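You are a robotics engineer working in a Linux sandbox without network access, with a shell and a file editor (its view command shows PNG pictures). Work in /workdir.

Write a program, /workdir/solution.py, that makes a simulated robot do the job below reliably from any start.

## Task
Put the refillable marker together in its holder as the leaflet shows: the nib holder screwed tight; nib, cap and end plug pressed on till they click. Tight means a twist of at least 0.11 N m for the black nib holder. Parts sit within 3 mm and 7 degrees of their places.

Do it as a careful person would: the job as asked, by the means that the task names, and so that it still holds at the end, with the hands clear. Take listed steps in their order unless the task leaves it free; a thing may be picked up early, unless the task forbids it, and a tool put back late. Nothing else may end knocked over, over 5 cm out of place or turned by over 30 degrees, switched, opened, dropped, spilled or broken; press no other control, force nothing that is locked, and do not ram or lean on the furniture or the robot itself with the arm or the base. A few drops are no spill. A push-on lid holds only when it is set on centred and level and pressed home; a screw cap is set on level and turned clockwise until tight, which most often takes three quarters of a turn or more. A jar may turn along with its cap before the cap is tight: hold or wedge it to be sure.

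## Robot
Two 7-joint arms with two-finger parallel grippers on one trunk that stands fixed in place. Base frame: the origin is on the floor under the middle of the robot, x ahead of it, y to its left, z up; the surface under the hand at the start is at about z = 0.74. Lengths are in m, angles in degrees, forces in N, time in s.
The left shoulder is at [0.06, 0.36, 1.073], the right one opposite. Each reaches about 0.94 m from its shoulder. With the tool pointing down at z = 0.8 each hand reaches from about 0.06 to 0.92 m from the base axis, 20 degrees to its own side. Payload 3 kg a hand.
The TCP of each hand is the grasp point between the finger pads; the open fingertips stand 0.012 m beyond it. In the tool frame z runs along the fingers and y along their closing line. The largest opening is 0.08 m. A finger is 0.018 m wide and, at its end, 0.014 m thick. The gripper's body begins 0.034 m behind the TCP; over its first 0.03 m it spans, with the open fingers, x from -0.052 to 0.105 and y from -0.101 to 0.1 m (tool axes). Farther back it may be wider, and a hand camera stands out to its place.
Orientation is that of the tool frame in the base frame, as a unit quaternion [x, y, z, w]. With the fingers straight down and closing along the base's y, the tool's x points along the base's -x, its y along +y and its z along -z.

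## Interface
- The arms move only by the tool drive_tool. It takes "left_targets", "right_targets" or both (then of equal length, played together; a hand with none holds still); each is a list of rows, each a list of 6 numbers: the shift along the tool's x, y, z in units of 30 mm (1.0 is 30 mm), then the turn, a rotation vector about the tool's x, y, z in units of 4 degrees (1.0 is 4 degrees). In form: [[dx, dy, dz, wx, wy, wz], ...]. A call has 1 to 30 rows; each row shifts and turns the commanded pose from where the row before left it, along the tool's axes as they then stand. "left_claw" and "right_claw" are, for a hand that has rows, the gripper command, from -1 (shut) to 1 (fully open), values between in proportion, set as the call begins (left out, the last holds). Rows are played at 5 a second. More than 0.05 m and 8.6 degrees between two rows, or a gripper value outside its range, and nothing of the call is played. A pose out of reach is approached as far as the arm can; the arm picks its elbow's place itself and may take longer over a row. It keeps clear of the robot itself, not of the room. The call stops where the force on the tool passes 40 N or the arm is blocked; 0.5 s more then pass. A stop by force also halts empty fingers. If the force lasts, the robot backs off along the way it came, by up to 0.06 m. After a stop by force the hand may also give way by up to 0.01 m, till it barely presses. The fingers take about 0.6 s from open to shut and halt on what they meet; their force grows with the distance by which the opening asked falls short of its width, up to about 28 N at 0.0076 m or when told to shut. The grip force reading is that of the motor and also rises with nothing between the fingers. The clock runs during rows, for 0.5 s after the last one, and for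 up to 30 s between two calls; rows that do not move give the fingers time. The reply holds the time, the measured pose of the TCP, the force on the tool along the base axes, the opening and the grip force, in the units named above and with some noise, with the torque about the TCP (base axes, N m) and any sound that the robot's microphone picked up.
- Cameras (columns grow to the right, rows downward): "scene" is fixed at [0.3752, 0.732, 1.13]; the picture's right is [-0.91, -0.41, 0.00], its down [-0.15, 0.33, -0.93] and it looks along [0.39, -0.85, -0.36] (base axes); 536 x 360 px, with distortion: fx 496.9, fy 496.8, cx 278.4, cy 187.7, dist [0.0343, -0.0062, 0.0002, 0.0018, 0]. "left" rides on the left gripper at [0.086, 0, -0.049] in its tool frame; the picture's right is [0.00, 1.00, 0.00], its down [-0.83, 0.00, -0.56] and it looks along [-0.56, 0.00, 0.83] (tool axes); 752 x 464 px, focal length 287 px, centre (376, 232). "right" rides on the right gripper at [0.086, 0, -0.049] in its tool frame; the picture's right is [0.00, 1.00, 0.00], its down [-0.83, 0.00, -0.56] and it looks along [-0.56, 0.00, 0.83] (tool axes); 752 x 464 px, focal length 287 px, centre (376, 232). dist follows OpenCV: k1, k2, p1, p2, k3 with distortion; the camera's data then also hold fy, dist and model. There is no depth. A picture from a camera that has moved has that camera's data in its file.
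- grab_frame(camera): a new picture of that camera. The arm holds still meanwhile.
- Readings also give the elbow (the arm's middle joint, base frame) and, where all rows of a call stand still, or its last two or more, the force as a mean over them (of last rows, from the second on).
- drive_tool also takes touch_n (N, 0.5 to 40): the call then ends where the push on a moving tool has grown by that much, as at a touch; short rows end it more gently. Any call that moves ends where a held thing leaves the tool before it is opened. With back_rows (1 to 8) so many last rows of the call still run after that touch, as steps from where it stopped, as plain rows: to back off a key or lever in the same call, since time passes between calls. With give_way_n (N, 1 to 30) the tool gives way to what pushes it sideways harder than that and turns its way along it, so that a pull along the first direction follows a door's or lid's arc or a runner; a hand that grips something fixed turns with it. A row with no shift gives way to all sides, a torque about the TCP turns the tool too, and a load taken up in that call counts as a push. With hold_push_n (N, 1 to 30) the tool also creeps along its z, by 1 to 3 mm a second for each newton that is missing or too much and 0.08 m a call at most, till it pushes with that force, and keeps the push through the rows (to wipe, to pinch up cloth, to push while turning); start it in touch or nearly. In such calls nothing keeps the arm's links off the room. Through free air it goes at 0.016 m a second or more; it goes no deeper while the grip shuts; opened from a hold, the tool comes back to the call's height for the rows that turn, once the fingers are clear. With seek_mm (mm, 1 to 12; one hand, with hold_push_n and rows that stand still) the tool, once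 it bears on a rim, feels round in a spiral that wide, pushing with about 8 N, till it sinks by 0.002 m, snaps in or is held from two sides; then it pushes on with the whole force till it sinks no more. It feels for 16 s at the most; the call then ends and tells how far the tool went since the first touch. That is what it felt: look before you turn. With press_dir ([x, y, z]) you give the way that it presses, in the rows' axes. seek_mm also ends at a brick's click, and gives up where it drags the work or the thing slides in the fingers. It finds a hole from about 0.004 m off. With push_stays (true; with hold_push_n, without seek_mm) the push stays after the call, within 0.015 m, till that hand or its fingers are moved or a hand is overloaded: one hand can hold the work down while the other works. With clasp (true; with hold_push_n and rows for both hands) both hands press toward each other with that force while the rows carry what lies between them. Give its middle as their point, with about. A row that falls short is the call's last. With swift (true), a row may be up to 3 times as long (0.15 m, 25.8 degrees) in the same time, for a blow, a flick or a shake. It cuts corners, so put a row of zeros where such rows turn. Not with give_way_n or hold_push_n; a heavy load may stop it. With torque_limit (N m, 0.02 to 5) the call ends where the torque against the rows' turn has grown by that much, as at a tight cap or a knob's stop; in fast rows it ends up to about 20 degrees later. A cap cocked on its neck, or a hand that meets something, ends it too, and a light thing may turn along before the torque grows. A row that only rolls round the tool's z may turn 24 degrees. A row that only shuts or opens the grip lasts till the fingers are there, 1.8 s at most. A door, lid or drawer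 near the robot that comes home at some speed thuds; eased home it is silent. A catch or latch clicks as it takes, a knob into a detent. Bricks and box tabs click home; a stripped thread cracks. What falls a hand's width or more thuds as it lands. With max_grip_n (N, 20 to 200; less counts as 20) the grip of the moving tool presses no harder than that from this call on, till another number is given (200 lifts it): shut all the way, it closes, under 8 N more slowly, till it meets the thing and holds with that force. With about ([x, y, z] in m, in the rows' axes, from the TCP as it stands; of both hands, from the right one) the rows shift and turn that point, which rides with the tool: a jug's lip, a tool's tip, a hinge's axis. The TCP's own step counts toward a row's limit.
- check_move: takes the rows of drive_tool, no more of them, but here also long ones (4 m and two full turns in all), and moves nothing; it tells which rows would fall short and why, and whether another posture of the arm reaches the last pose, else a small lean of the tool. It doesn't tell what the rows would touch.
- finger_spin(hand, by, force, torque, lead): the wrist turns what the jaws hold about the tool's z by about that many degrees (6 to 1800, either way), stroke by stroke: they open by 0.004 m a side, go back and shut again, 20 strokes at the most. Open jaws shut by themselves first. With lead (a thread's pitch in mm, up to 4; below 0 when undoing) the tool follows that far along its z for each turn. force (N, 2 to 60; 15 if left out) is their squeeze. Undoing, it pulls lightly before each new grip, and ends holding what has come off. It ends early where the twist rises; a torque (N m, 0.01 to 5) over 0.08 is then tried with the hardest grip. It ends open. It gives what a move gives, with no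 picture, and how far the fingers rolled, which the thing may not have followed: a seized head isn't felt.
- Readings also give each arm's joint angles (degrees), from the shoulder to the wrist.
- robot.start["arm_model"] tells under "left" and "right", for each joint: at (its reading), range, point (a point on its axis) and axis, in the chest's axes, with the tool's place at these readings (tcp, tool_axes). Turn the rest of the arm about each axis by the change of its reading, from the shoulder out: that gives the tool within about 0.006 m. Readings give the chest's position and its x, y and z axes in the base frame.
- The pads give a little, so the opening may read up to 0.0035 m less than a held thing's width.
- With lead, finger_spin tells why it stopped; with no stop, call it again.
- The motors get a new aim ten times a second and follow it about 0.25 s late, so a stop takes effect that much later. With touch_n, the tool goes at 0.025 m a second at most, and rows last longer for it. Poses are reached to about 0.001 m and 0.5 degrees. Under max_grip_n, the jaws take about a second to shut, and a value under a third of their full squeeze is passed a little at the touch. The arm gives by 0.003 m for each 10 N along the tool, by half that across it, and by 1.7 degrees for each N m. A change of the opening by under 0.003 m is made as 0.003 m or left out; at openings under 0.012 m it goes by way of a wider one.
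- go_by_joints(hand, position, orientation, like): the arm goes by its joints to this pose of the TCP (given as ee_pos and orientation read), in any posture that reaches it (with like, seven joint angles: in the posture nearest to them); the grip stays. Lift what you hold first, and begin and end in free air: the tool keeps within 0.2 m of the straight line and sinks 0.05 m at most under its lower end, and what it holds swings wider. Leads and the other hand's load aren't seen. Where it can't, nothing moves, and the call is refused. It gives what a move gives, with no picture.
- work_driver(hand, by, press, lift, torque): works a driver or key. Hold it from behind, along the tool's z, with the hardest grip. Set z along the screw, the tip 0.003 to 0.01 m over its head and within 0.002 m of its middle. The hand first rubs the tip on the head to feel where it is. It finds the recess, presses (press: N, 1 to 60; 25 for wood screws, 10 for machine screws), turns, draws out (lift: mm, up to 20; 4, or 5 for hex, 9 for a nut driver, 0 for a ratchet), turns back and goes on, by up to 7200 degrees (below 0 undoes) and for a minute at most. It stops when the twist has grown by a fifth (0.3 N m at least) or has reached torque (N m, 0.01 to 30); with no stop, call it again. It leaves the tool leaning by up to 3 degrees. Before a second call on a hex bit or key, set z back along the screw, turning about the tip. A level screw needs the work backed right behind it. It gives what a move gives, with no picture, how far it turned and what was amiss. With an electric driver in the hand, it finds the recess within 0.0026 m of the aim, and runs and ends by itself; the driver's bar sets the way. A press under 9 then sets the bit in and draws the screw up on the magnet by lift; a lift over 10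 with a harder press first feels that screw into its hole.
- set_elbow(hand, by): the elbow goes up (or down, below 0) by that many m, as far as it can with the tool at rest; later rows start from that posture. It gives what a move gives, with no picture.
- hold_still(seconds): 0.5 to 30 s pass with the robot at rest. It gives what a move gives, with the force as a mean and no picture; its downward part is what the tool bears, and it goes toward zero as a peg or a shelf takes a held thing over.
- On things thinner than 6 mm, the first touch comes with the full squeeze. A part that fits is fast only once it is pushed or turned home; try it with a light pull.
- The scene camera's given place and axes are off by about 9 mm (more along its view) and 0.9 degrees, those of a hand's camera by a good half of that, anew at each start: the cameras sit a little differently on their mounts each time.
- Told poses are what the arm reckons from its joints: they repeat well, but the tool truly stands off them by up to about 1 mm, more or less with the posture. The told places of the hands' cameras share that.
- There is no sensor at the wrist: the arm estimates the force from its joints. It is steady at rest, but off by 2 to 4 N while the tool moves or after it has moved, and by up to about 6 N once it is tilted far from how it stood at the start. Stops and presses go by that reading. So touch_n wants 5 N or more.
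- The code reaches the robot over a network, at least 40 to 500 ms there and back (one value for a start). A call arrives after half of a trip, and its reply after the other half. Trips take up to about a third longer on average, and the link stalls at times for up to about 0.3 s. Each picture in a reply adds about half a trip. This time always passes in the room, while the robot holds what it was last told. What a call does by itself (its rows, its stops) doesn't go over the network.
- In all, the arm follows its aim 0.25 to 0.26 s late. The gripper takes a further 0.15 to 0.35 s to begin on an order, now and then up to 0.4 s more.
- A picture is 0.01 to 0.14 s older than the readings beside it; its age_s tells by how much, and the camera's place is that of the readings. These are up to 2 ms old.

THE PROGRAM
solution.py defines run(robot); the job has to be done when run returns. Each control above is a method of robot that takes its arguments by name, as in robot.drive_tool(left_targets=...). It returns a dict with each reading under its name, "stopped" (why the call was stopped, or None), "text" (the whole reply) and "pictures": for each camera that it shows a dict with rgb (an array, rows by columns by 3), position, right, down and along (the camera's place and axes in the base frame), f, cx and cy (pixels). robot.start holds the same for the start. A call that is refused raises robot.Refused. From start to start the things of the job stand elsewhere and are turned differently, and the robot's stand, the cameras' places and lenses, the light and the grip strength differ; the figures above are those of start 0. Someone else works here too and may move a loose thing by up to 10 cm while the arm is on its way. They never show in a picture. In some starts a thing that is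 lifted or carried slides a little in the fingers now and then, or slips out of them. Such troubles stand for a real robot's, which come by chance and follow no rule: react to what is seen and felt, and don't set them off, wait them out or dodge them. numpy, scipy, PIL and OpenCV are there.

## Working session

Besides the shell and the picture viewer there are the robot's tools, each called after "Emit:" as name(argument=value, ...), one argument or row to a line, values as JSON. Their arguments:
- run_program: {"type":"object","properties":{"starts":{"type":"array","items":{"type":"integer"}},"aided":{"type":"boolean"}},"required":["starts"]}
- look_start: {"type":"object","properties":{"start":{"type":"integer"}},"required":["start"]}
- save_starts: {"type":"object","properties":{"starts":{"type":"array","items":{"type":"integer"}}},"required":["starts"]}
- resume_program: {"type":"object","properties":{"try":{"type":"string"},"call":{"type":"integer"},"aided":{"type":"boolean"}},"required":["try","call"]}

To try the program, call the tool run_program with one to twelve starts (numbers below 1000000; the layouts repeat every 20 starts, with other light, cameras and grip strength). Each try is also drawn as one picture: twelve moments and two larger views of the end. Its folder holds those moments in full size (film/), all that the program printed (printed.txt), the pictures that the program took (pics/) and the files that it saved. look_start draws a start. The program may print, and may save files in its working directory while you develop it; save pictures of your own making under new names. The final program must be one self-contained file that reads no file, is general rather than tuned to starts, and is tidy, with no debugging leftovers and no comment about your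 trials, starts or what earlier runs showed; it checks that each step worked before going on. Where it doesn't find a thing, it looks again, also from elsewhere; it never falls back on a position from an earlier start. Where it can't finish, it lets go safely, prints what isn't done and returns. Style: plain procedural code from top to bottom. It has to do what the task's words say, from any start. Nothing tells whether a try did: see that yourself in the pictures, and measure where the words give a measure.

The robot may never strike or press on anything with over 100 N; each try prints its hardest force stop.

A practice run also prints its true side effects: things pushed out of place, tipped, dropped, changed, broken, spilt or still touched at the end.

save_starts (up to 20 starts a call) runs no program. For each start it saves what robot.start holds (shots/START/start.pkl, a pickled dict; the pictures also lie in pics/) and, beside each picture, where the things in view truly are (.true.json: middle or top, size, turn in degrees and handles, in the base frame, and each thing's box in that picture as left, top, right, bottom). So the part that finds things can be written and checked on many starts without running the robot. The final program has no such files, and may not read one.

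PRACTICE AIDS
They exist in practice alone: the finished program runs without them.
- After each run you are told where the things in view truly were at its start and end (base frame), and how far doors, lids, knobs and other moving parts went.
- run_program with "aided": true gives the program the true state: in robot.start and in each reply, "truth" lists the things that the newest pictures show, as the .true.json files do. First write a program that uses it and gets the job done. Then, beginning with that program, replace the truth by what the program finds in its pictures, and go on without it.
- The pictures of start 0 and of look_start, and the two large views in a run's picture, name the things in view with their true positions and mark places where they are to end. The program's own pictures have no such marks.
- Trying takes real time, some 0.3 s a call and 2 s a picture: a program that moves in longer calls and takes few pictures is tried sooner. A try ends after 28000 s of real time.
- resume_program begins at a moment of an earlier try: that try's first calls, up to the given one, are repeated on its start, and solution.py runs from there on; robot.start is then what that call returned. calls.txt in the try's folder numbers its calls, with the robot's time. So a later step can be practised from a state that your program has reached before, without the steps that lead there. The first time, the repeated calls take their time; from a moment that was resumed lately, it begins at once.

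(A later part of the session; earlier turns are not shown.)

View /workdir/all_left.png

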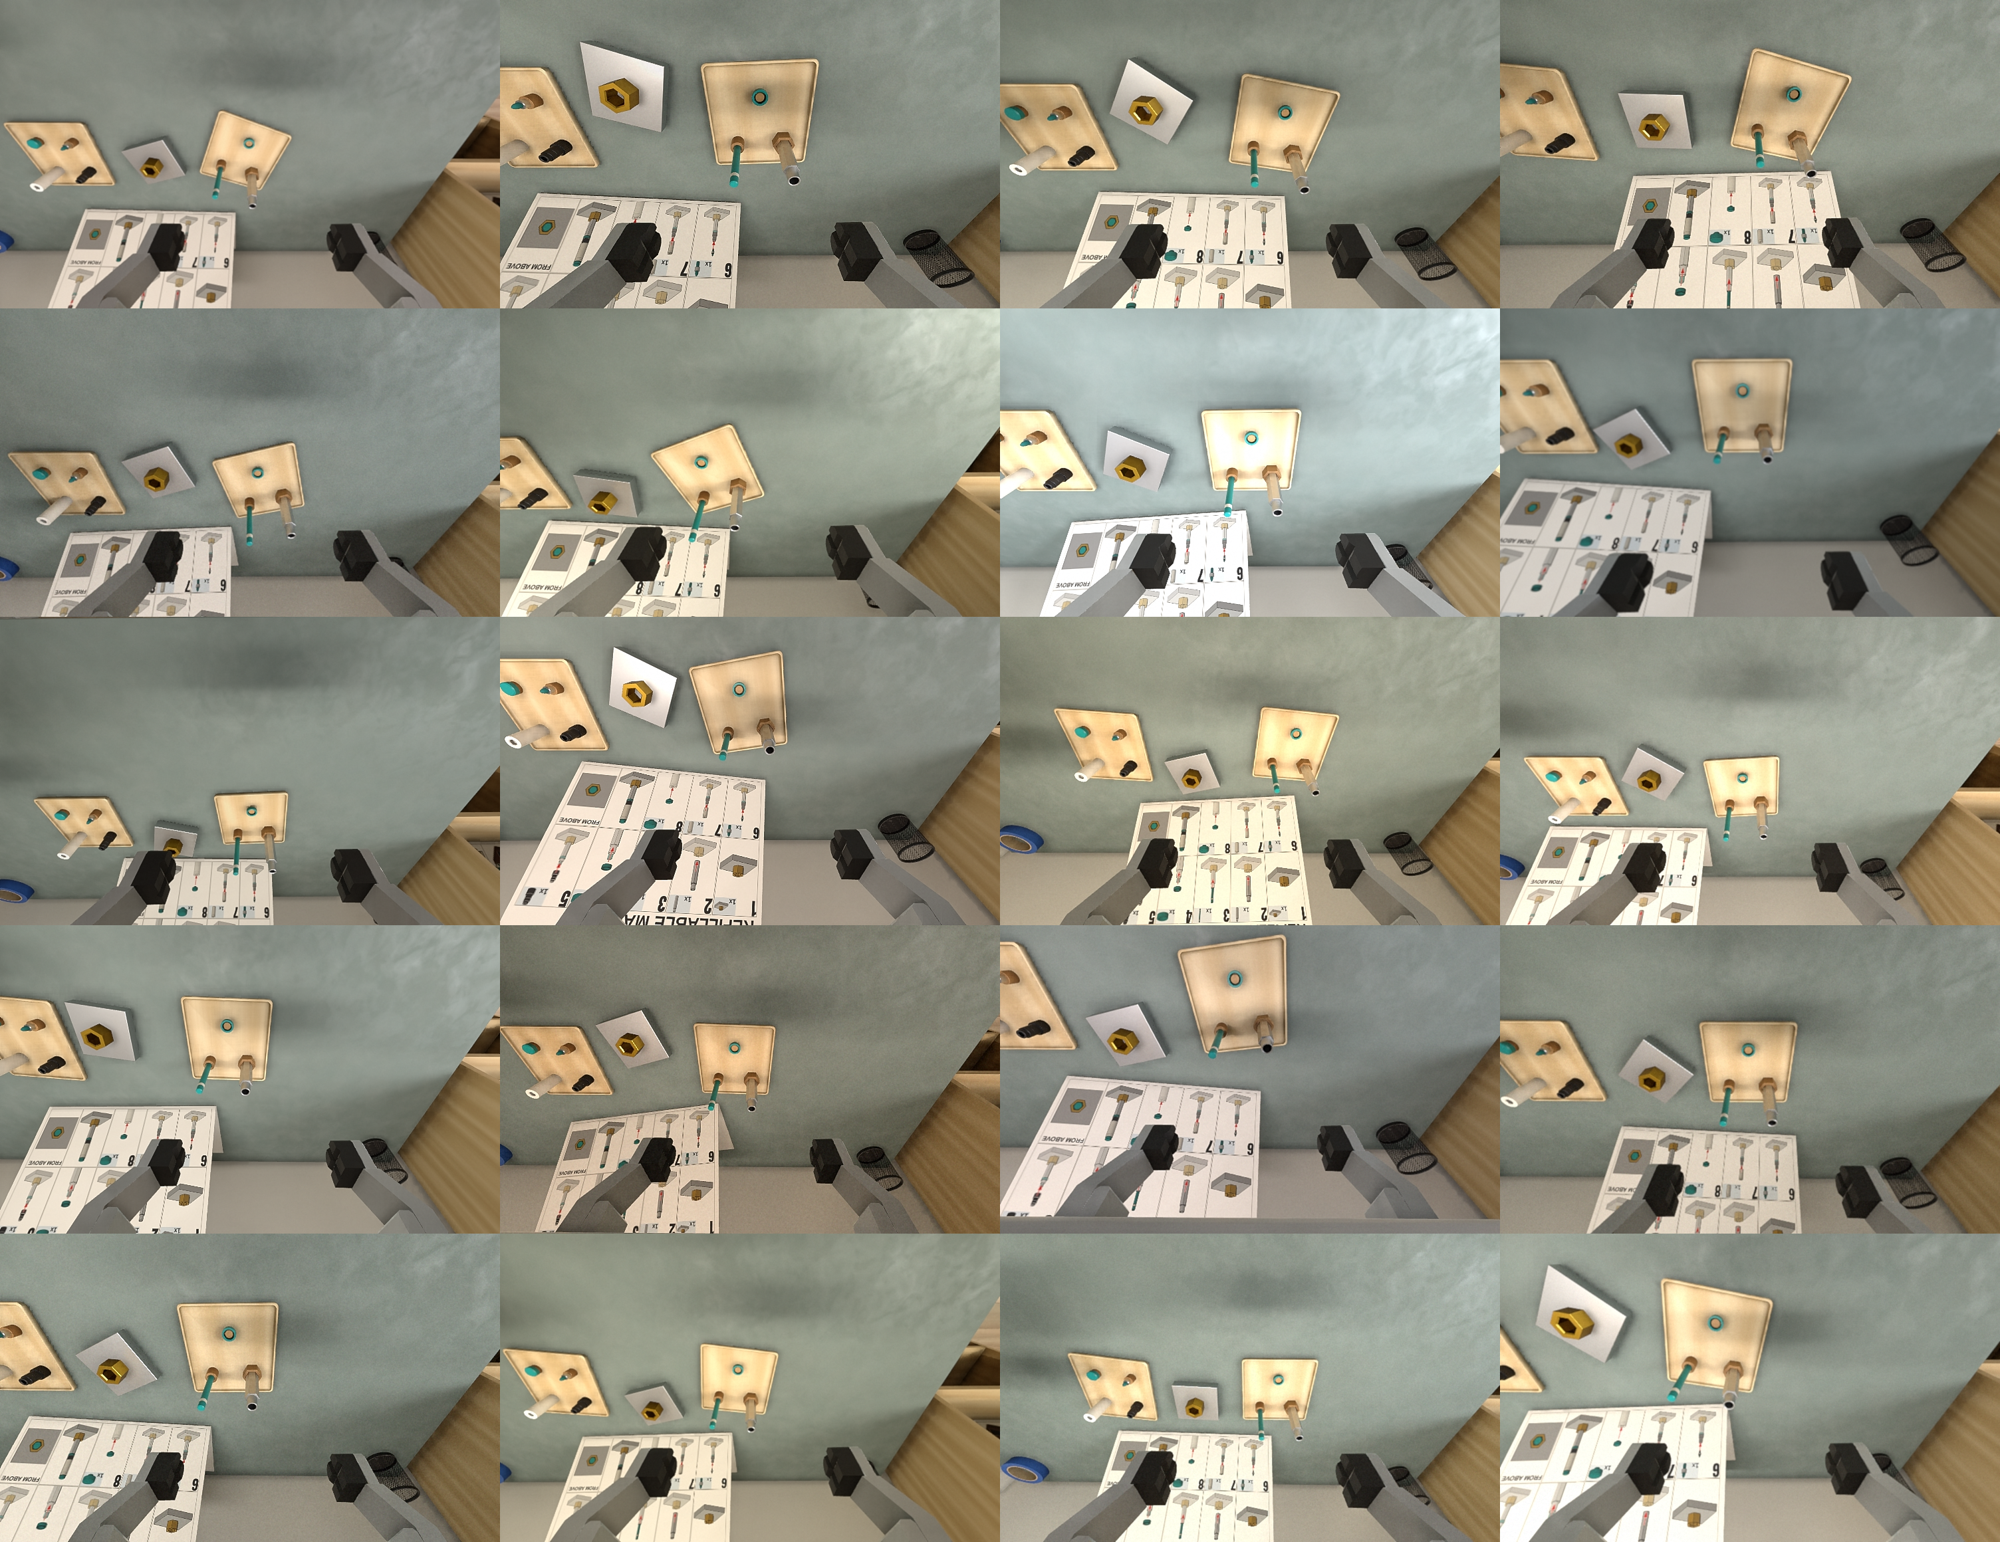

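```bash
cd /workdir; mkdir -p dev; cat > dev/base.py <<'EOF'
import numpy as np, cv2, pickle, time
from scipy.spatial.transform import Rotation as Rot

DOWN = np.array([[-1., 0, 0], [0, 1, 0], [0, 0, -1]])
S = {}

def Rz(d): return Rot.from_euler('z', d, degrees=True).as_matrix()
def Ry(d): return Rot.from_euler('y', d, degrees=True).as_matrix()
def Rx(d): return Rot.from_euler('x', d, degrees=True).as_matrix()

def note(r):
    S['r'] = r
    return r

def pose(h):
    r = S['r']
    return np.array(r[h + '_ee_pos']), Rot.from_quat(r[h + '_orientation']).as_matrix()

def rows_to(p0, R0, p1, R1, step=0.03, turn=7.0):
    rv = Rot.from_matrix(R0.T @ R1).as_rotvec()
    n = int(max(1, np.ceil(np.linalg.norm(p1 - p0) / step), np.ceil(np.degrees(np.linalg.norm(rv)) / turn)))
    rows = []
    for i in range(n):
        Ri = R0 @ Rot.from_rotvec(rv * i / n).as_matrix()
        rows.append(list(Ri.T @ (p1 - p0) / n / 0.03) + list(np.degrees(rv) / n / 4))
    return [[float(x) for x in r] for r in rows]

def move(robot, h, p, R=None, step=0.03, **kw):
    p0, R0 = pose(h)
    rows = rows_to(p0, R0, np.array(p, float), R0 if R is None else R, step)
    while rows:
        r = note(robot.drive_tool(**{h + '_targets': rows[:30]}, **kw))
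        rows = rows[30:]
        if r['stopped']: print('stopped', r['stopped']); break
    p1, R1 = pose(h)
    print('move', h, np.round(p, 4), 'err mm', np.round((p1 - p) * 1000, 1), 'deg', np.round(np.degrees(Rot.from_matrix(R1 @ (R0 if R is None else R).T).as_rotvec()), 2), 'F', r[h + '_force'], 't', r['time_s'])
    return r

def snap(robot, cam, name):
    r = robot.grab_frame(camera=cam)
    pickle.dump(r, open(name + '.pkl', 'wb'))
    cv2.imwrite(name + '.png', r['pictures'][cam]['rgb'][:, :, ::-1])
    return r

def truth(r, name):
    tr = r['truth']
    if isinstance(tr, dict): tr = tr['things']
    for t in tr:
        if t['name'] == name: return t
EOF
cat > dev/e1.py <<'EOF'
def run(robot):
    note(robot.start)
    print(robot.start['truth'])
    print([m for m in dir(robot) if not m.startswith('_')])
    move(robot, 'left', [0.55, 0.35, 1.05], DOWN)
    R = Ry(-25) @ DOWN
    for i, (x, y, z) in enumerate([(0.74, -0.05, 1.0), (0.81, 0.07, 0.99), (0.81, -0.05, 0.99), (0.80, -0.17, 0.99), (0.76, -0.17, 0.90), (0.76, -0.05, 0.90), (0.76, 0.07, 0.90)]):
        r = move(robot, 'right', [x, y, z], R)
        if i == 0: print(r.keys(), r['text'], r['pictures'].keys())
        r = snap(robot, 'right', f'leaf{i}')
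        if i == 0: print(r.keys(), r['text'], r['pictures'].keys())
    move(robot, 'right', [0.6, -0.2, 1.0], DOWN)
EOF
cat dev/base.py dev/e1.py > solution.py
```

```text
(no output)
```

Emit:
run_program(
  starts=[1],
  aided=true,
)

```text
start 1: the program ran to its end; ended at 21 s after 16 calls; force stops 0; side effects: none; picture: runs/002_start1/film.png
truly, at the start (base frame, m): steel marker holder middle [0.585, 0.016, 0.764], turned -17.0 degrees; marker barrel middle [0.67, 0.244, 0.797], turned -88.0 degrees; teal ink cartridge middle [0.673, 0.168, 0.799], turned -88.0 degrees; teal collar middle [0.594, 0.203, 0.754], turned -88.0 degrees; black nib holder middle [0.679, -0.132, 0.766], turned -90.0 degrees; felt nib middle [0.599, -0.132, 0.764], turned -90.0 degrees; white marker cap middle [0.679, -0.208, 0.775], turned -90.0 degrees; teal end plug middle [0.599, -0.208, 0.754], turned -90.0 degrees; barrel tray middle [0.632, 0.204, 0.753], turned -88.0 degrees; nib tray middle [0.639, -0.17, 0.75], turned -90.0 degrees; marker leaflet middle [0.906, -0.048, 0.873], turned -94.0 degrees
truly, at the end (base frame, m): steel marker holder middle [0.585, 0.016, 0.764], turned -17.0 degrees; marker barrel middle [0.67, 0.244, 0.797], turned -88.0 degrees; teal ink cartridge middle [0.673, 0.168, 0.799], turned -88.0 degrees; teal collar middle [0.594, 0.203, 0.754], turned -88.0 degrees; black nib holder middle [0.679, -0.132, 0.766], turned -90.0 degrees; felt nib middle [0.599, -0.132, 0.764], turned -90.0 degrees; white marker cap middle [0.679, -0.208, 0.775], turned -90.0 degrees; teal end plug middle [0.599, -0.208, 0.754], turned -90.0 degrees; nib tray middle [0.639, -0.17, 0.75], turned -90.0 degrees; barrel tray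 middle [0.632, 0.204, 0.753], turned -88.0 degrees; marker leaflet middle [0.906, -0.048, 0.873], turned -94.0 degrees
639, -0.17, 0.75], 'size': [0.16, 0.17, 0.021], 'yaw': -90.0, 'tilt': 0, 'foot_top_z': [0.74, 0.761]}, {'name': 'marker leaflet', 'centre': [0.906, -0.048, 0.873], 'size': [0.42, 0.193, 0.265], 'yaw': -94.0, 'tilt': 0, 'foot_top_z': [0.74, 1.005]}]
['Refused', 'start']
move left [0.55 0.35 1.05] err mm [0.3 0.3 0.4] deg [-0.11 -0.11  0.  ] F [0.0, 0.5, 0.6] t 1.9
move right [ 0.74 -0.05  1.  ] err mm [ 0.  -0.4 -0.2] deg [-0.04  0.04 -0.36] F [-2.4, -0.1, -0.1] t 4.8
dict_keys(['stopped', 'text', 'time_s', 'left_ee_pos', 'left_orientation', 'left_force', 'left_moment', 'left_opening', 'left_gripper_force', 'left_joint angles', 'left_elbow', 'right_ee_pos', 'right_orientation', 'right_force', 'right_moment', 'right_opening', 'right_gripper_force', 'right_joint angles', 'right_elbow', "right joints allow a turn about the tool's z of", 'chest position', 'chest axes', 'truth', 'pictures']) time_s: 4.8
left_ee_pos: [0.5501, 0.3496, 1.0506]
left_orientation: [0.0, 1.0, 0.0, 0.0]
left_force: [-0.3, -0.4, 0.0]
left_moment: [0.01, -0.05, 0.02]
left_opening: 0.08
left_gripper_force: 0.0
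left_joint angles: [3.2, -8.4, -1.9, 131.5, -0.3, 56.9, 1.4]
left_elbow: [0.095, 0.361, 1.3981]
right_ee_pos: [0.74, -0.0504, 0.9998]
right_orientation: [0.003, 0.976, -0.001, 0.216]
right_force: [-2.4, -0.1, -0.1]
right_moment: [-0.07, -0.08, -0.16]
right_opening: 0.08
right_gripper_force: 0.1
right_joint angles: [20.9, 29.3, 5.5, 95.1, -23.2, 35.1, 42.0]
right_elbow: [0.269, -0.272, 1.3081]
right joints allow a turn about the tool's z of: [120.0, -270.0]
chest position: [0.0001, -0.0002, 1.0729]
chest axes: [[1.0, 0.0, 0.0001], [0.0, 1.0, 0.0002], [-0.0001, -0.0002, 1.0]] dict_keys([])
dict_keys(['stopped', 'text', 'taken', 'truth', 'pictures']) taken dict_keys(['right'])
move right [0.81 0.07 0.99] err mm [-1.1  0.5  0.8] deg [0.2  0.04 0.16] F [-1.1, 0.5, -0.5] t 7.0
move right [ 0.81 -0.05  0.99] err mm [0.3 0.4 0.2] deg [-0.32  0.04  0.4 ] F [-1.4, -0.2, 0.4] t 9.3
move right [ 0.8  -0.17  0.99] err mm [-0.3  0.8 -0.8] deg [0.11 0.04 0.02] F [-1.1, 0.7, -0.8] t 11.4
move right [ 0.76 -0.17  0.9 ] err mm [-0.2 -1.1 -0.3] deg [ 0.14  0.04 -0.09] F [-0.7, 0.7, -1.0] t 13.3
move right [ 0.76 -0.05  0.9 ] err mm [ 1.  -0.2 -0.4] deg [ 0.05  0.04 -0.22] F [-1.2, -0.3, -1.8] t 15.5
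move right [0.76 0.07 0.9 ] err mm [-0.9 -0.6  0. ] deg [-0.42 -0.07 -0.21] F [-0.5, 0.1, -0.9] t 17.6
move right [ 0.6 -0.2  1. ] err mm [ 1.1 -0.3 -2. ] deg [ 0.57 -0.46  0.46] F [0.3, -0.2, -2.0] t 21.0
```

```bash
cd /workdir; ls -R runs | head -60; cat runs/002_start1/calls.txt | head -30; head -c 1500 runs/002_start1/printed.txt
```

```text
runs:
002_start1

runs/002_start1:
calls.txt
film
film.png
leaf0.pkl
leaf0.png
leaf1.pkl
leaf1.png
leaf2.pkl
leaf2.png
leaf3.pkl
leaf3.png
leaf4.pkl
leaf4.png
leaf5.pkl
leaf5.png
leaf6.pkl
leaf6.png
pics
printed.txt
solution.py

runs/002_start1/film:
00_0s.png
01_0s.png
02_5s.png
03_5s.png
04_5s.png
05_11s.png
06_11s.png
07_18s.png
08_18s.png
09_18s.png
10_21s.png
11_21s.png

runs/002_start1/pics:
000_left.json
000_left.png
000_right.json
000_right.png
000_scene.json
000_scene.png
003_right.json
003_right.png
006_right.json
006_right.png
008_right.json
008_right.png
011_right.json
011_right.png
013_right.json
013_right.png
015_right.json
015_right.png
018_right.json
018_right.png
1 1.9 s drive_tool
2 4.8 s drive_tool
3 5.1 s grab_frame
4 7.0 s drive_tool
5 7.2 s grab_frame
6 9.3 s drive_tool
7 9.5 s grab_frame
8 11.4 s drive_tool
9 11.6 s grab_frame
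10 13.3 s drive_tool
11 13.6 s grab_frame
12 15.5 s drive_tool
13 15.7 s grab_frame
14 17.6 s drive_tool
15 17.9 s grab_frame
16 21.0 s drive_tool
[{'name': 'steel marker holder', 'centre': [0.585, 0.016, 0.764], 'size': [0.1, 0.1, 0.048], 'yaw': -17.0, 'tilt': 0, 'foot_top_z': [0.74, 0.788]}, {'name': 'marker barrel', 'centre': [0.67, 0.244, 0.797], 'size': [0.023, 0.02, 0.105], 'yaw': -88.0, 'tilt': 0, 'foot_top_z': [0.745, 0.85]}, {'name': 'teal ink cartridge', 'centre': [0.673, 0.168, 0.799], 'size': [0.011, 0.011, 0.108], 'yaw': -88.0, 'tilt': 0, 'foot_top_z': [0.745, 0.853]}, {'name': 'teal collar', 'centre': [0.594, 0.203, 0.754], 'size': [0.024, 0.024, 0.008], 'yaw': -88.0, 'tilt': 0, 'foot_top_z': [0.75, 0.758]}, {'name': 'black nib holder', 'centre': [0.679, -0.132, 0.766], 'size': [0.024, 0.024, 0.042], 'yaw': -90.0, 'tilt': 0, 'foot_top_z': [0.745, 0.787]}, {'name': 'felt nib', 'centre': [0.599, -0.132, 0.764], 'size': [0.012, 0.012, 0.034], 'yaw': -90.0, 'tilt': 0, 'foot_top_z': [0.747, 0.781]}, {'name': 'white marker cap', 'centre': [0.679, -0.208, 0.775], 'size': [0.024, 0.024, 0.06], 'yaw': -90.0, 'tilt': 0, 'foot_top_z': [0.745, 0.805]}, {'name': 'teal end plug', 'centre': [0.599, -0.208, 0.754], 'size': [0.022, 0.022, 0.014], 'yaw': -90.0, 'tilt': 0, 'foot_top_z': [0.747, 0.761]}, {'name': 'barrel tray', 'centre': [0.632, 0.204, 0.753], 'size': [0.16, 0.17, 0.027], 'yaw': -88.0, 'tilt': 0, 'foot_top_z': [0.74, 0.767]}, {'name': 'nib tray', 'centre': [0.639, -0.17, 0.75], 'size': [0.16, 0.17, 0.021], 'yaw': -90.0, 'tilt': 0, 'foot_top_z': [0.74, 0.761]}, {'name': 'marker leaflet', 'centre': [0.906, -0.0
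```

```bash
cd /workdir; python3 -c "
from PIL import Image
W=Image.new('RGB',(752*2,464*4))
for i in range(7):
    W.paste(Image.open(f'runs/002_start1/leaf{i}.png').rotate(180),((i%2)*752,(i//2)*464))
W.save('leaf.png')
"
```

```text
(no output)
```

View /workdir/leaf.png

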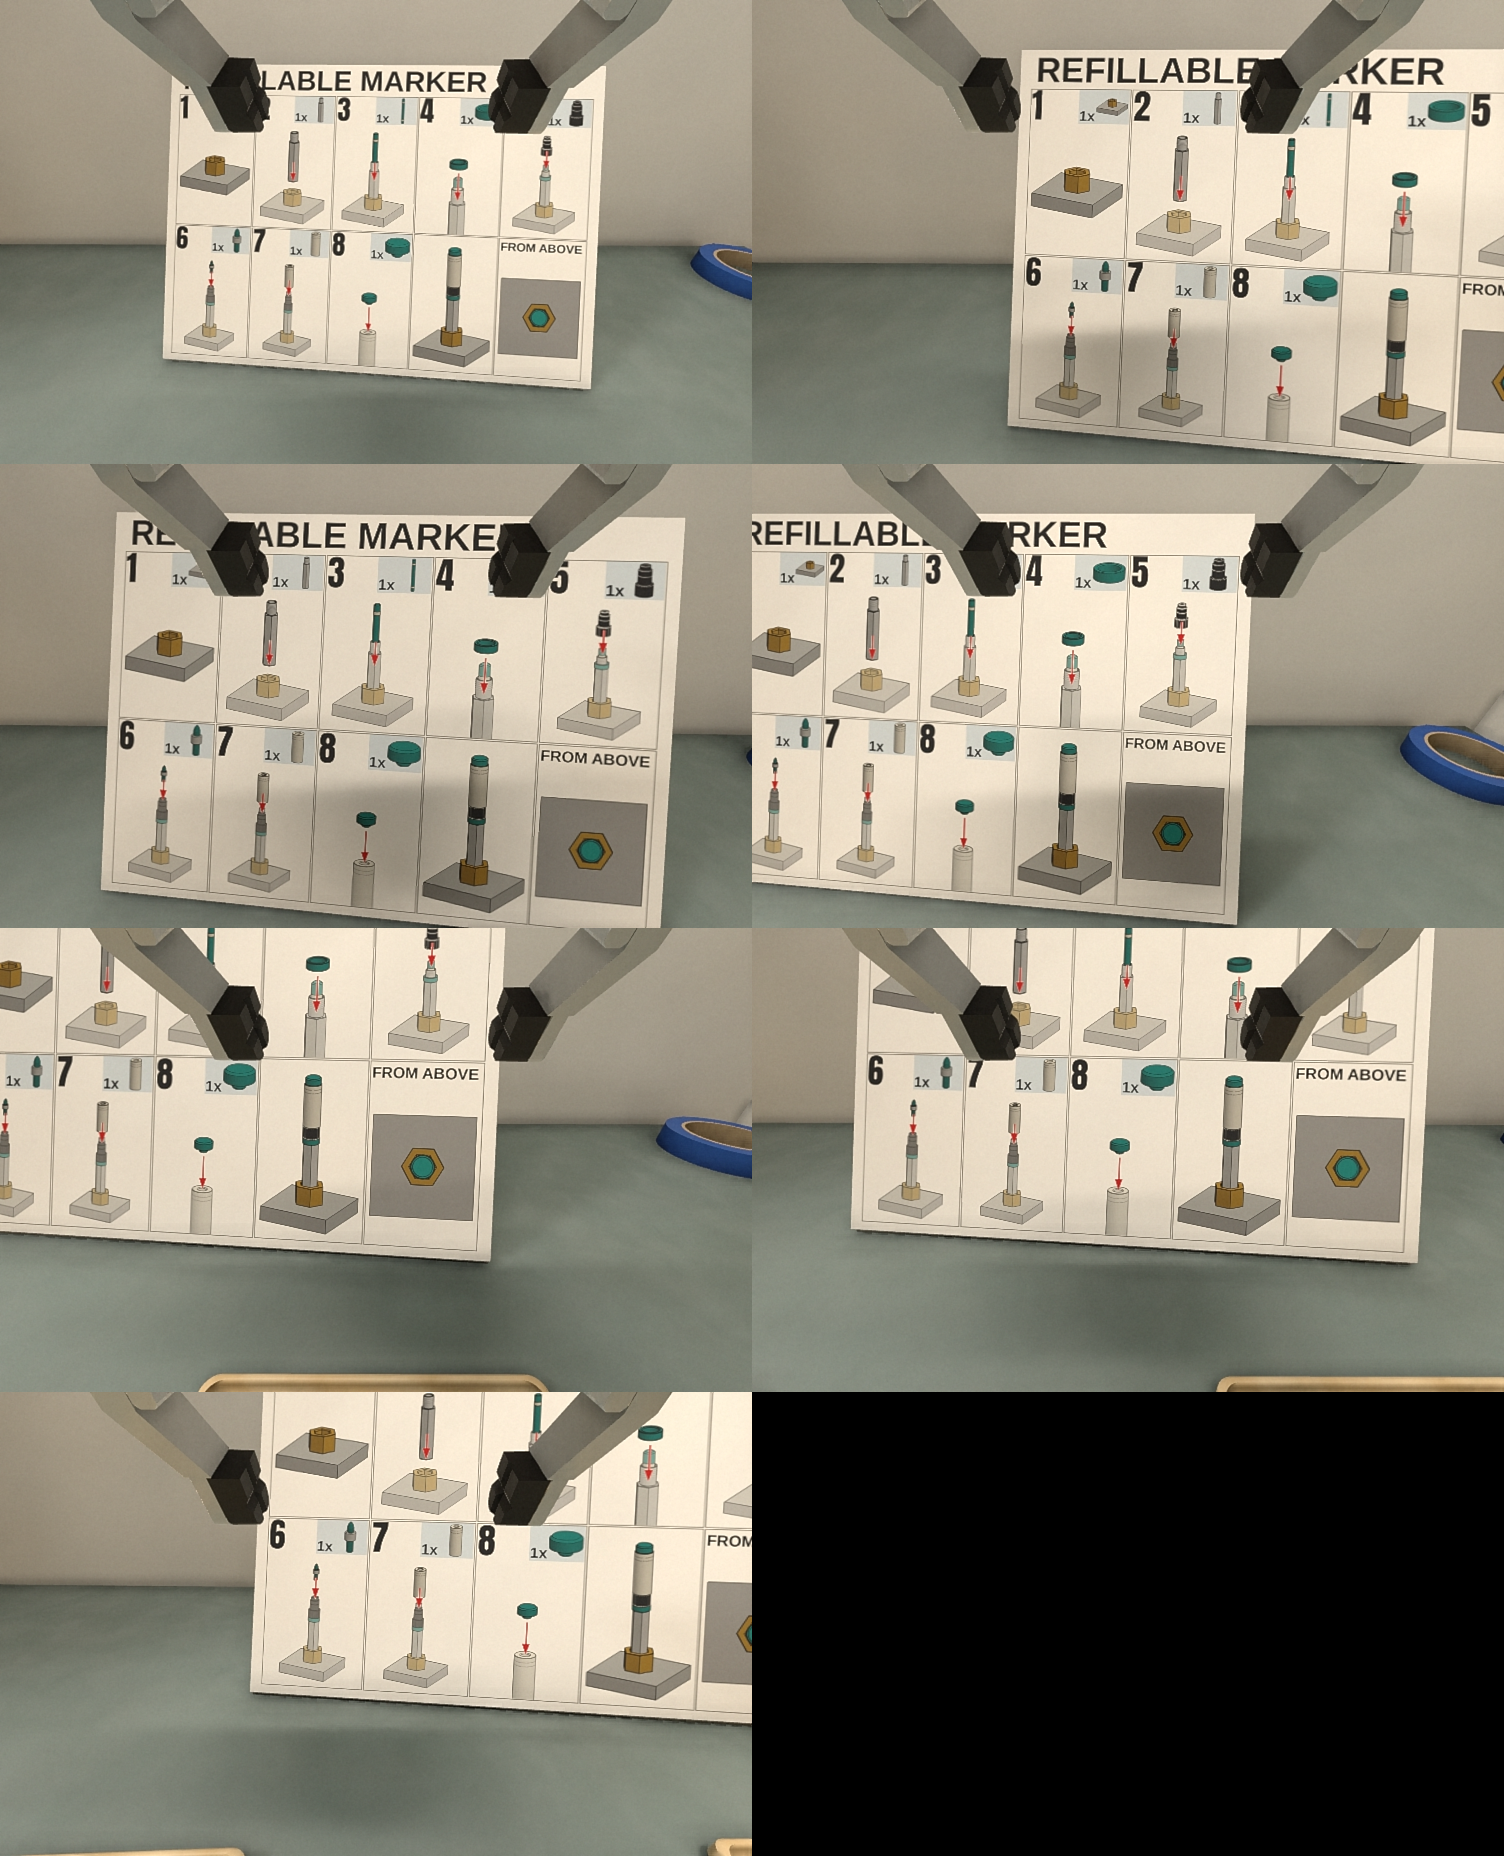

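View /workdir/runs/002_start1/film.png

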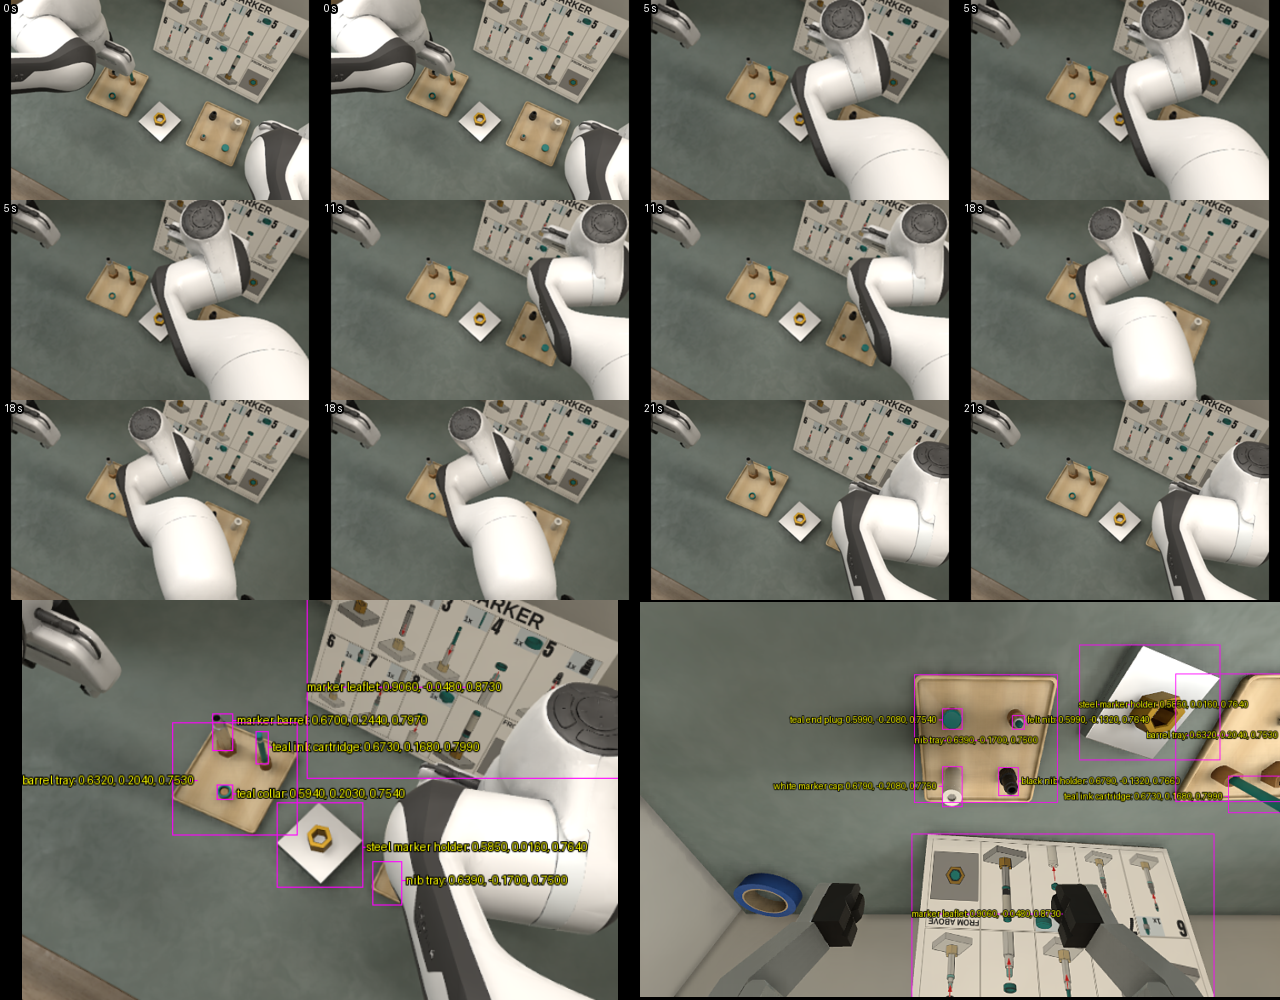

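```bash
cd /workdir; cat > dev/e2.py <<'EOF'
def run(robot):
    note(robot.start)
    T = {t['name']: np.array(t['centre']) for t in robot.start['truth']}
    move(robot, 'right', [0.55, -0.33, 1.0], DOWN)
    # does the commanded pose start from the measured one?
    for k in range(4):
        r = note(robot.drive_tool(left_targets=[[0]*6]*2)); print('zero', r['left_ee_pos'], r['left_orientation'], r['left_force'], r['left_moment'])
    for k in range(6):
        r = note(robot.drive_tool(left_targets=[[0.01,0,0,0,0,0]])); print('x.3', r['left_ee_pos'], r['left_orientation'], r['left_force'])
    for k in range(3):
        r = note(robot.hold_still(seconds=0.5)); print('hold', r['left_ee_pos'], r['left_orientation'], r['left_force'])
    def top(h, n, tag, zs):
        c = T[n]
        move(robot, h, [c[0], c[1], 0.92], DOWN)
        for z in zs:
            move(robot, h, [c[0], c[1], z], DOWN)
            snap(robot, h, f'{tag}_{int(z*1000)}')
        move(robot, h, [c[0], c[1], 0.92], DOWN)
    top('left', 'marker barrel', 'barrel', [0.875, 0.835])
    top('left', 'teal ink cartridge', 'cart', [0.875, 0.835])
    top('left', 'steel marker holder', 'holder', [0.85, 0.81])
    R = Ry(-50) @ DOWN
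    def side(h, n, tag, z, back):
        c = T[n]
        move(robot, h, [c[0] - back, c[1], 0.93], R)
        move(robot, h, [c[0] - back, c[1], z], R)
        snap(robot, h, f'side_{tag}')
        move(robot, h, [c[0] - back, c[1], 0.93], R)
    side('left', 'steel marker holder', 'holder', 0.85, 0.01)
    side('left', 'marker barrel', 'barrel', 0.865, 0.01)
    side('left', 'teal ink cartridge', 'cart', 0.865, 0.01)
    side('left', 'teal collar', 'collar', 0.85, 0.0)
    move(robot, 'left', [0.55, 0.33, 1.0], DOWN)
    top('right', 'black nib holder', 'nh', [0.82, 0.79])
    top('right', 'white marker cap', 'cap', [0.83, 0.79])
    top('right', 'felt nib', 'nib', [0.81, 0.785])
    top('right', 'teal end plug', 'plug', [0.785])
    side('right', 'black nib holder', 'nh', 0.85, 0.0)
    side('right', 'white marker cap', 'cap', 0.85, 0.0)
    side('right', 'felt nib', 'nib', 0.85, 0.0)
    side('right', 'teal end plug', 'plug', 0.85, 0.0)
EOF
cat dev/base.py dev/e2.py > solution.py
```

```text
(no output)
```

Emit:
run_program(
  starts=[1],
  aided=true,
)

```text
start 1: the program ran to its end; ended at 103 s after 87 calls; force stops 0; side effects: none; picture: runs/003_start1/film.png
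truly, at the start (base frame, m): steel marker holder middle [0.585, 0.016, 0.764], turned -17.0 degrees; marker barrel middle [0.67, 0.244, 0.797], turned -88.0 degrees; teal ink cartridge middle [0.673, 0.168, 0.799], turned -88.0 degrees; teal collar middle [0.594, 0.203, 0.754], turned -88.0 degrees; black nib holder middle [0.679, -0.132, 0.766], turned -90.0 degrees; felt nib middle [0.599, -0.132, 0.764], turned -90.0 degrees; white marker cap middle [0.679, -0.208, 0.775], turned -90.0 degrees; teal end plug middle [0.599, -0.208, 0.754], turned -90.0 degrees; barrel tray middle [0.632, 0.204, 0.753], turned -88.0 degrees; nib tray middle [0.639, -0.17, 0.75], turned -90.0 degrees; marker leaflet middle [0.906, -0.048, 0.873], turned -94.0 degrees
truly, at the end (base frame, m): steel marker holder middle [0.585, 0.016, 0.764], turned -17.0 degrees; marker barrel middle [0.67, 0.244, 0.797], turned -88.0 degrees; teal ink cartridge middle [0.673, 0.168, 0.799], turned -88.0 degrees; teal collar middle [0.594, 0.203, 0.754], turned -88.0 degrees; black nib holder middle [0.679, -0.132, 0.766], turned -90.0 degrees; white marker cap middle [0.679, -0.208, 0.775], turned -90.0 degrees; nib tray middle [0.639, -0.17, 0.75], turned -90.0 degrees; barrel tray middle [0.632, 0.204, 0.753], turned -88.0 degrees; marker leaflet middle [0.906, -0.048, 0.873], turned -94.0 degrees
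-0.132  0.92 ] err mm [-1.4 -0.7 -0.3] deg [0. 0. 0.] F [0.5, 0.8, -1.8] t 64.2
move right [ 0.679 -0.208  0.92 ] err mm [ 0.8  0.8 -0.4] deg [0.11 0.   0.11] F [-0.2, 0.5, -1.4] t 65.5
move right [ 0.679 -0.208  0.83 ] err mm [-0.3  0.   0.8] deg [0. 0. 0.] F [-0.2, -0.4, 0.2] t 66.9
move right [ 0.679 -0.208  0.79 ] err mm [ 0.1  0.1 -1.3] deg [0. 0. 0.] F [-0.7, 0.1, -0.2] t 68.4
move right [ 0.679 -0.208  0.92 ] err mm [-0.1 -0.7  1.6] deg [0. 0. 0.] F [0.1, -0.8, -0.6] t 70.7
move right [ 0.599 -0.132  0.92 ] err mm [ 0.2  0.8 -1.2] deg [-0.11 -0.11  0.  ] F [0.3, -0.3, -2.1] t 72.3
move right [ 0.599 -0.132  0.81 ] err mm [0.1 0.5 0.1] deg [0. 0. 0.] F [-0.4, -0.7, -0.7] t 73.9
move right [ 0.599 -0.132  0.785] err mm [-0.6 -0.1 -0.3] deg [0. 0. 0.] F [-0.8, 0.1, 0.3] t 75.2
move right [ 0.599 -0.132  0.92 ] err mm [ 0.5 -0.4  0.5] deg [0. 0. 0.] F [0.1, -0.8, -0.5] t 77.5
move right [ 0.599 -0.208  0.92 ] err mm [-0.6 -0.1  0.3] deg [0.11 0.   0.11] F [-0.3, -0.3, -1.3] t 78.8
move right [ 0.599 -0.208  0.785] err mm [ 0.2 -0.5 -0.3] deg [0. 0. 0.] F [0.7, -0.2, 0.1] t 80.5
move right [ 0.599 -0.208  0.92 ] err mm [ 0.2  0.3 -0.4] deg [0. 0. 0.] F [-0.1, 0.1, -1.4] t 82.7
move right [ 0.679 -0.132  0.93 ] err mm [ 0.4 -0.9 -0.2] deg [-0.16  0.2  -0.2 ] F [-1.7, 1.7, -0.2] t 86.0
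move right [ 0.679 -0.132  0.85 ] err mm [0.2 1.1 1.2] deg [ 0.1  -0.31 -0.21] F [-1.5, -0.3, 0.5] t 88.1
move right [ 0.679 -0.132  0.93 ] err mm [-0.4  0.1 -0.6] deg [-0.24  0.1   0.52] F [-1.8, 0.5, 0.1] t 89.9
move right [ 0.679 -0.208  0.93 ] err mm [ 0.1 -0.4 -0.2] deg [ 0.26  0.31 -0.01] F [-2.0, 1.3, 0.4] t 91.2
move right [ 0.679 -0.208  0.85 ] err mm [ 0.6  0.4 -0.4] deg [ 0.09 -0.31 -0.46] F [-1.2, 0.2, 0.4] t 92.9
move right [ 0.679 -0.208  0.93 ] err mm [-0.5 -0.4  0. ] deg [-0.15  0.1   0.06] F [-1.8, 0.6, -1.6] t 94.7
move right [ 0.599 -0.132  0.93 ] err mm [-0.1 -0.2  0.5] deg [ 0.06 -0.05  0.15] F [-2.2, 0.6, 0.2] t 96.3
move right [ 0.599 -0.132  0.85 ] err mm [-0.3  1.1 -0.5] deg [-0.05 -0.05  0.1 ] F [-0.9, 1.2, 0.2] t 97.7
move right [ 0.599 -0.132  0.93 ] err mm [ 0.3 -1.  -0.6] deg [-0.06  0.1  -0.15] F [-2.9, -0.1, 0.5] t 99.5
move right [ 0.599 -0.208  0.93 ] err mm [-0.4  1.   0.6] deg [ 0.   -0.05  0.  ] F [-1.9, 0.1, 0.4] t 100.8
move right [ 0.599 -0.208  0.85 ] err mm [ 0.1  0.4 61.9] deg [-0.06 -0.05 -0.15] F [-2.0, 0.7, -0.4] t 101.8
move right [ 0.599 -0.208  0.93 ] err mm [ 0.7 -0.4 -0.6] deg [ 0.35  0.1  -0.21] F [-1.7, 0.2, -0.2] t 103.1
```

```bash
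cd /workdir; head -60 runs/003_start1/printed.txt; cat > dev/mont.py <<'EOF'
import sys
from PIL import Image, ImageDraw
def mont(files, out, cols=3, crop=None, scale=1.0, rot=True):
    ims=[]
    for f in files:
        im=Image.open(f).convert('RGB')
        if crop: im=im.crop(crop)
        if rot: im=im.rotate(180)
        im=im.resize((int(im.width*scale),int(im.height*scale)),Image.LANCZOS)
        ImageDraw.Draw(im).text((3,3),f.split('/')[-2][:12]+'/'+f.split('/')[-1],fill=(255,255,0))
        ims.append(im)
    w=max(i.width for i in ims);h=max(i.height for i in ims)
    W=Image.new('RGB',(w*cols,h*((len(ims)+cols-1)//cols)))
    for i,im in enumerate(ims): W.paste(im,((i%cols)*w,(i//cols)*h))
    W.save(out)
EOF
python3 -c "
import sys,glob; sys.path.insert(0,'dev')
from mont import mont
d='runs/003_start1/'
mont(sorted(glob.glob(d+'side_*.png')),'m1.png',4,(226,0,526,464),1.6)
mont([f for f in sorted(glob.glob(d+'*_[0-9]*.png'))],'m2.png',5,(226,100,526,464),1.3)
"
```

```text
move right [ 0.55 -0.33  1.  ] err mm [0.2 0.2 0.1] deg [0. 0. 0.] F [-0.6, -0.9, -0.4] t 1.4
zero [0.5863, 0.1857, 0.9889] [0.0, 1.0, 0.0, 0.0] [-1.3, -0.3, 1.2] [-0.01, -0.18, 0.04]
zero [0.5863, 0.1857, 0.9889] [0.0, 1.0, 0.0, 0.0] [-1.4, -0.5, 1.1] [0.02, -0.19, 0.04]
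zero [0.5863, 0.1857, 0.9889] [0.0, 1.0, 0.0, 0.0] [-1.4, -0.1, 0.9] [-0.03, -0.19, 0.04]
zero [0.5863, 0.1857, 0.9889] [0.0, 1.0, 0.0, 0.0] [-1.5, -0.5, 1.0] [0.01, -0.2, 0.04]
x.3 [0.5863, 0.1857, 0.9889] [0.0, 1.0, 0.0, 0.0] [-1.6, -0.7, 1.2]
x.3 [0.5863, 0.1857, 0.9889] [0.0, 1.0, 0.0, 0.0] [-1.4, -0.3, 1.0]
x.3 [0.5854, 0.1852, 0.9889] [0.0, 1.0, 0.0, 0.0] [-1.3, -0.1, 0.0]
x.3 [0.5855, 0.1852, 0.9889] [0.0, 1.0, 0.0, 0.0] [-1.2, 0.0, 0.1]
x.3 [0.5849, 0.1859, 0.9891] [0.0, 1.0, 0.0, 0.0] [-2.6, -0.1, 0.6]
x.3 [0.5839, 0.1858, 0.989] [0.0, 1.0, 0.0, 0.0] [-1.5, -0.5, 1.3]
hold [0.584, 0.1858, 0.9891] [0.0, 1.0, 0.0, 0.0] [-1.2, -0.4, 1.3]
hold [0.584, 0.1858, 0.9891] [0.0, 1.0, 0.0, 0.0] [-1.4, -0.2, 1.3]
hold [0.584, 0.1858, 0.9891] [0.0, 1.0, 0.0, 0.0] [-1.5, -0.3, 1.2]
move left [0.67  0.244 0.92 ] err mm [ 1.1 -0.5  0.2] deg [-0.11  0.11  0.  ] F [-0.4, 1.2, 0.2] t 17.3
move left [0.67  0.244 0.875] err mm [-0.4  0.1 -0.4] deg [0. 0. 0.] F [-0.2, -2.2, -1.8] t 18.5
move left [0.67  0.244 0.835] err mm [-0.4  0.3  0.6] deg [0. 0. 0.] F [-1.5, -0.9, 1.3] t 20.0
move left [0.67  0.244 0.92 ] err mm [ 0.3 -0.6 -0.9] deg [0. 0. 0.] F [-0.3, -0.8, -1.2] t 21.7
move left [0.673 0.168 0.92 ] err mm [-0.4 -0.4 -0.1] deg [0.11 0.   0.  ] F [0.4, 0.6, 1.3] t 23.1
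move left [0.673 0.168 0.875] err mm [0.1 1.  0.5] deg [0. 0. 0.] F [-1.2, -0.5, -0.4] t 24.2
move left [0.673 0.168 0.835] err mm [ 1.  -0.6  0.6] deg [0. 0. 0.] F [-0.7, 0.3, 1.0] t 25.7
move left [0.673 0.168 0.92 ] err mm [-1.2  0.7 -0.2] deg [0. 0. 0.] F [1.6, -0.2, -1.5] t 27.5
move left [0.585 0.016 0.92 ] err mm [ 1.1 -0.2 -0.9] deg [ 0.11 -0.11  0.11] F [0.1, 0.3, -0.4] t 29.4
move left [0.585 0.016 0.85 ] err mm [-0.6 -0.3  0.4] deg [0. 0. 0.] F [0.4, 1.4, -0.9] t 30.8
move left [0.585 0.016 0.81 ] err mm [-0.3  0.   0.3] deg [0. 0. 0.] F [1.6, -0.8, 0.2] t 32.3
move left [0.585 0.016 0.92 ] err mm [ 0.   0.4 -0.9] deg [0. 0. 0.] F [-0.4, -0.2, 0.2] t 34.2
move left [0.575 0.016 0.93 ] err mm [ 0. -1.  1.] deg [-0.26  0.1  -0.25] F [-1.3, 2.3, -4.8] t 37.0
move left [0.575 0.016 0.85 ] err mm [ 0.9  1.  -1.4] deg [ 0.06 -0.16  0.15] F [-0.4, 1.2, -1.7] t 38.4
move left [0.575 0.016 0.93 ] err mm [-0.4 -0.5  0.1] deg [ 0.1   0.1  -0.21] F [-2.5, 1.1, -2.8] t 40.1
move left [0.66  0.244 0.93 ] err mm [-1.2  0.2  0.9] deg [ 0.1  -0.05 -0.21] F [-1.8, 0.0, -0.7] t 42.7
move left [0.66  0.244 0.865] err mm [-0.2 -0.2 28.6] deg [0.11 0.1  0.3 ] F [-0.5, 2.1, -2.0] t 43.9
move left [0.66  0.244 0.93 ] err mm [-0.1  0.3  0. ] deg [ 0.2  -0.05 -0.16] F [-0.3, 0.7, -3.5] t 45.6
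move left [0.663 0.168 0.93 ] err mm [ 1.   0.6 -0.1] deg [-0.55  0.1   0.37] F [0.6, 0.4, -2.4] t 47.1
move left [0.663 0.168 0.865] err mm [-0.1 -0.3 -0.4] deg [ 0.1  -0.16 -0.21] F [1.4, 0.9, -2.9] t 48.4
move left [0.663 0.168 0.93 ] err mm [-0.6 -0.4  0. ] deg [-0.1   0.31  0.21] F [-0.4, 1.2, -2.0] t 50.3
move left [0.594 0.203 0.93 ] err mm [0.7 0.4 0.4] deg [ 0.15 -0.31 -0.31] F [2.3, 0.8, -2.6] t 51.6
move left [0.594 0.203 0.85 ] err mm [ 0.4 -0.2 60. ] deg [ 0.46  0.1  -0.17] F [1.3, 1.2, -2.1] t 52.7
move left [0.594 0.203 0.93 ] err mm [ 0.4  0.2 -0.7] deg [ 0.05 -0.05 -0.1 ] F [0.8, 1.4, -2.1] t 54.1
move left [0.55 0.33 1.  ] err mm [-0.8 -0.1 -0.3] deg [-0.34 -0.11  0.34] F [0.8, -1.5, -0.6] t 56.7
move right [ 0.679 -0.132  0.92 ] err mm [-0.3  0.5  0.3] deg [-0.11  0.11  0.  ] F [-1.2, -0.2, -0.1] t 59.2
move right [ 0.679 -0.132  0.82 ] err mm [-0.2 -0.1 -0.2] deg [0. 0. 0.] F [0.4, 0.3, -0.4] t 60.7
move right [ 0.679 -0.132  0.79 ] err mm [ 0.8 -0.1  0.2] deg [0. 0. 0.] F [-0.5, 0.4, 0.0] t 62.1
move right [ 0.679 -0.132  0.92 ] err mm [-1.4 -0.7 -0.3] deg [0. 0. 0.] F [0.5, 0.8, -1.8] t 64.2
move right [ 0.679 -0.208  0.92 ] err mm [ 0.8  0.8 -0.4] deg [0.11 0.   0.11] F [-0.2, 0.5, -1.4] t 65.5
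move right [ 0.679 -0.208  0.83 ] err mm [-0.3  0.   0.8] deg [0. 0. 0.] F [-0.2, -0.4, 0.2] t 66.9
move right [ 0.679 -0.208  0.79 ] err mm [ 0.1  0.1 -1.3] deg [0. 0. 0.] F [-0.7, 0.1, -0.2] t 68.4
move right [ 0.679 -0.208  0.92 ] err mm [-0.1 -0.7  1.6] deg [0. 0. 0.] F [0.1, -0.8, -0.6] t 70.7
move right [ 0.599 -0.132  0.92 ] err mm [ 0.2  0.8 -1.2] deg [-0.11 -0.11  0.  ] F [0.3, -0.3, -2.1] t 72.3
move right [ 0.599 -0.132  0.81 ] err mm [0.1 0.5 0.1] deg [0. 0. 0.] F [-0.4, -0.7, -0.7] t 73.9
move right [ 0.599 -0.132  0.785] err mm [-0.6 -0.1 -0.3] deg [0. 0. 0.] F [-0.8, 0.1, 0.3] t 75.2
move right [ 0.599 -0.132  0.92 ] err mm [ 0.5 -0.4  0.5] deg [0. 0. 0.] F [0.1, -0.8, -0.5] t 77.5
move right [ 0.599 -0.208  0.92 ] err mm [-0.6 -0.1  0.3] deg [0.11 0.   0.11] F [-0.3, -0.3, -1.3] t 78.8
move right [ 0.599 -0.208  0.785] err mm [ 0.2 -0.5 -0.3] deg [0. 0. 0.] F [0.7, -0.2, 0.1] t 80.5
move right [ 0.599 -0.208  0.92 ] err mm [ 0.2  0.3 -0.4] deg [0. 0. 0.] F [-0.1, 0.1, -1.4] t 82.7
move right [ 0.679 -0.132  0.93 ] err mm [ 0.4 -0.9 -0.2] deg [-0.16  0.2  -0.2 ] F [-1.7, 1.7, -0.2] t 86.0
move right [ 0.679 -0.132  0.85 ] err mm [0.2 1.1 1.2] deg [ 0.1  -0.31 -0.21] F [-1.5, -0.3, 0.5] t 88.1
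move right [ 0.679 -0.132  0.93 ] err mm [-0.4  0.1 -0.6] deg [-0.24  0.1   0.52] F [-1.8, 0.5, 0.1] t 89.9
move right [ 0.679 -0.208  0.93 ] err mm [ 0.1 -0.4 -0.2] deg [ 0.26  0.31 -0.01] F [-2.0, 1.3, 0.4] t 91.2
move right [ 0.679 -0.208  0.85 ] err mm [ 0.6  0.4 -0.4] deg [ 0.09 -0.31 -0.46] F [-1.2, 0.2, 0.4] t 92.9
move right [ 0.679 -0.208  0.93 ] err mm [-0.5 -0.4  0. ] deg [-0.15  0.1   0.06] F [-1.8, 0.6, -1.6] t 94.7
```

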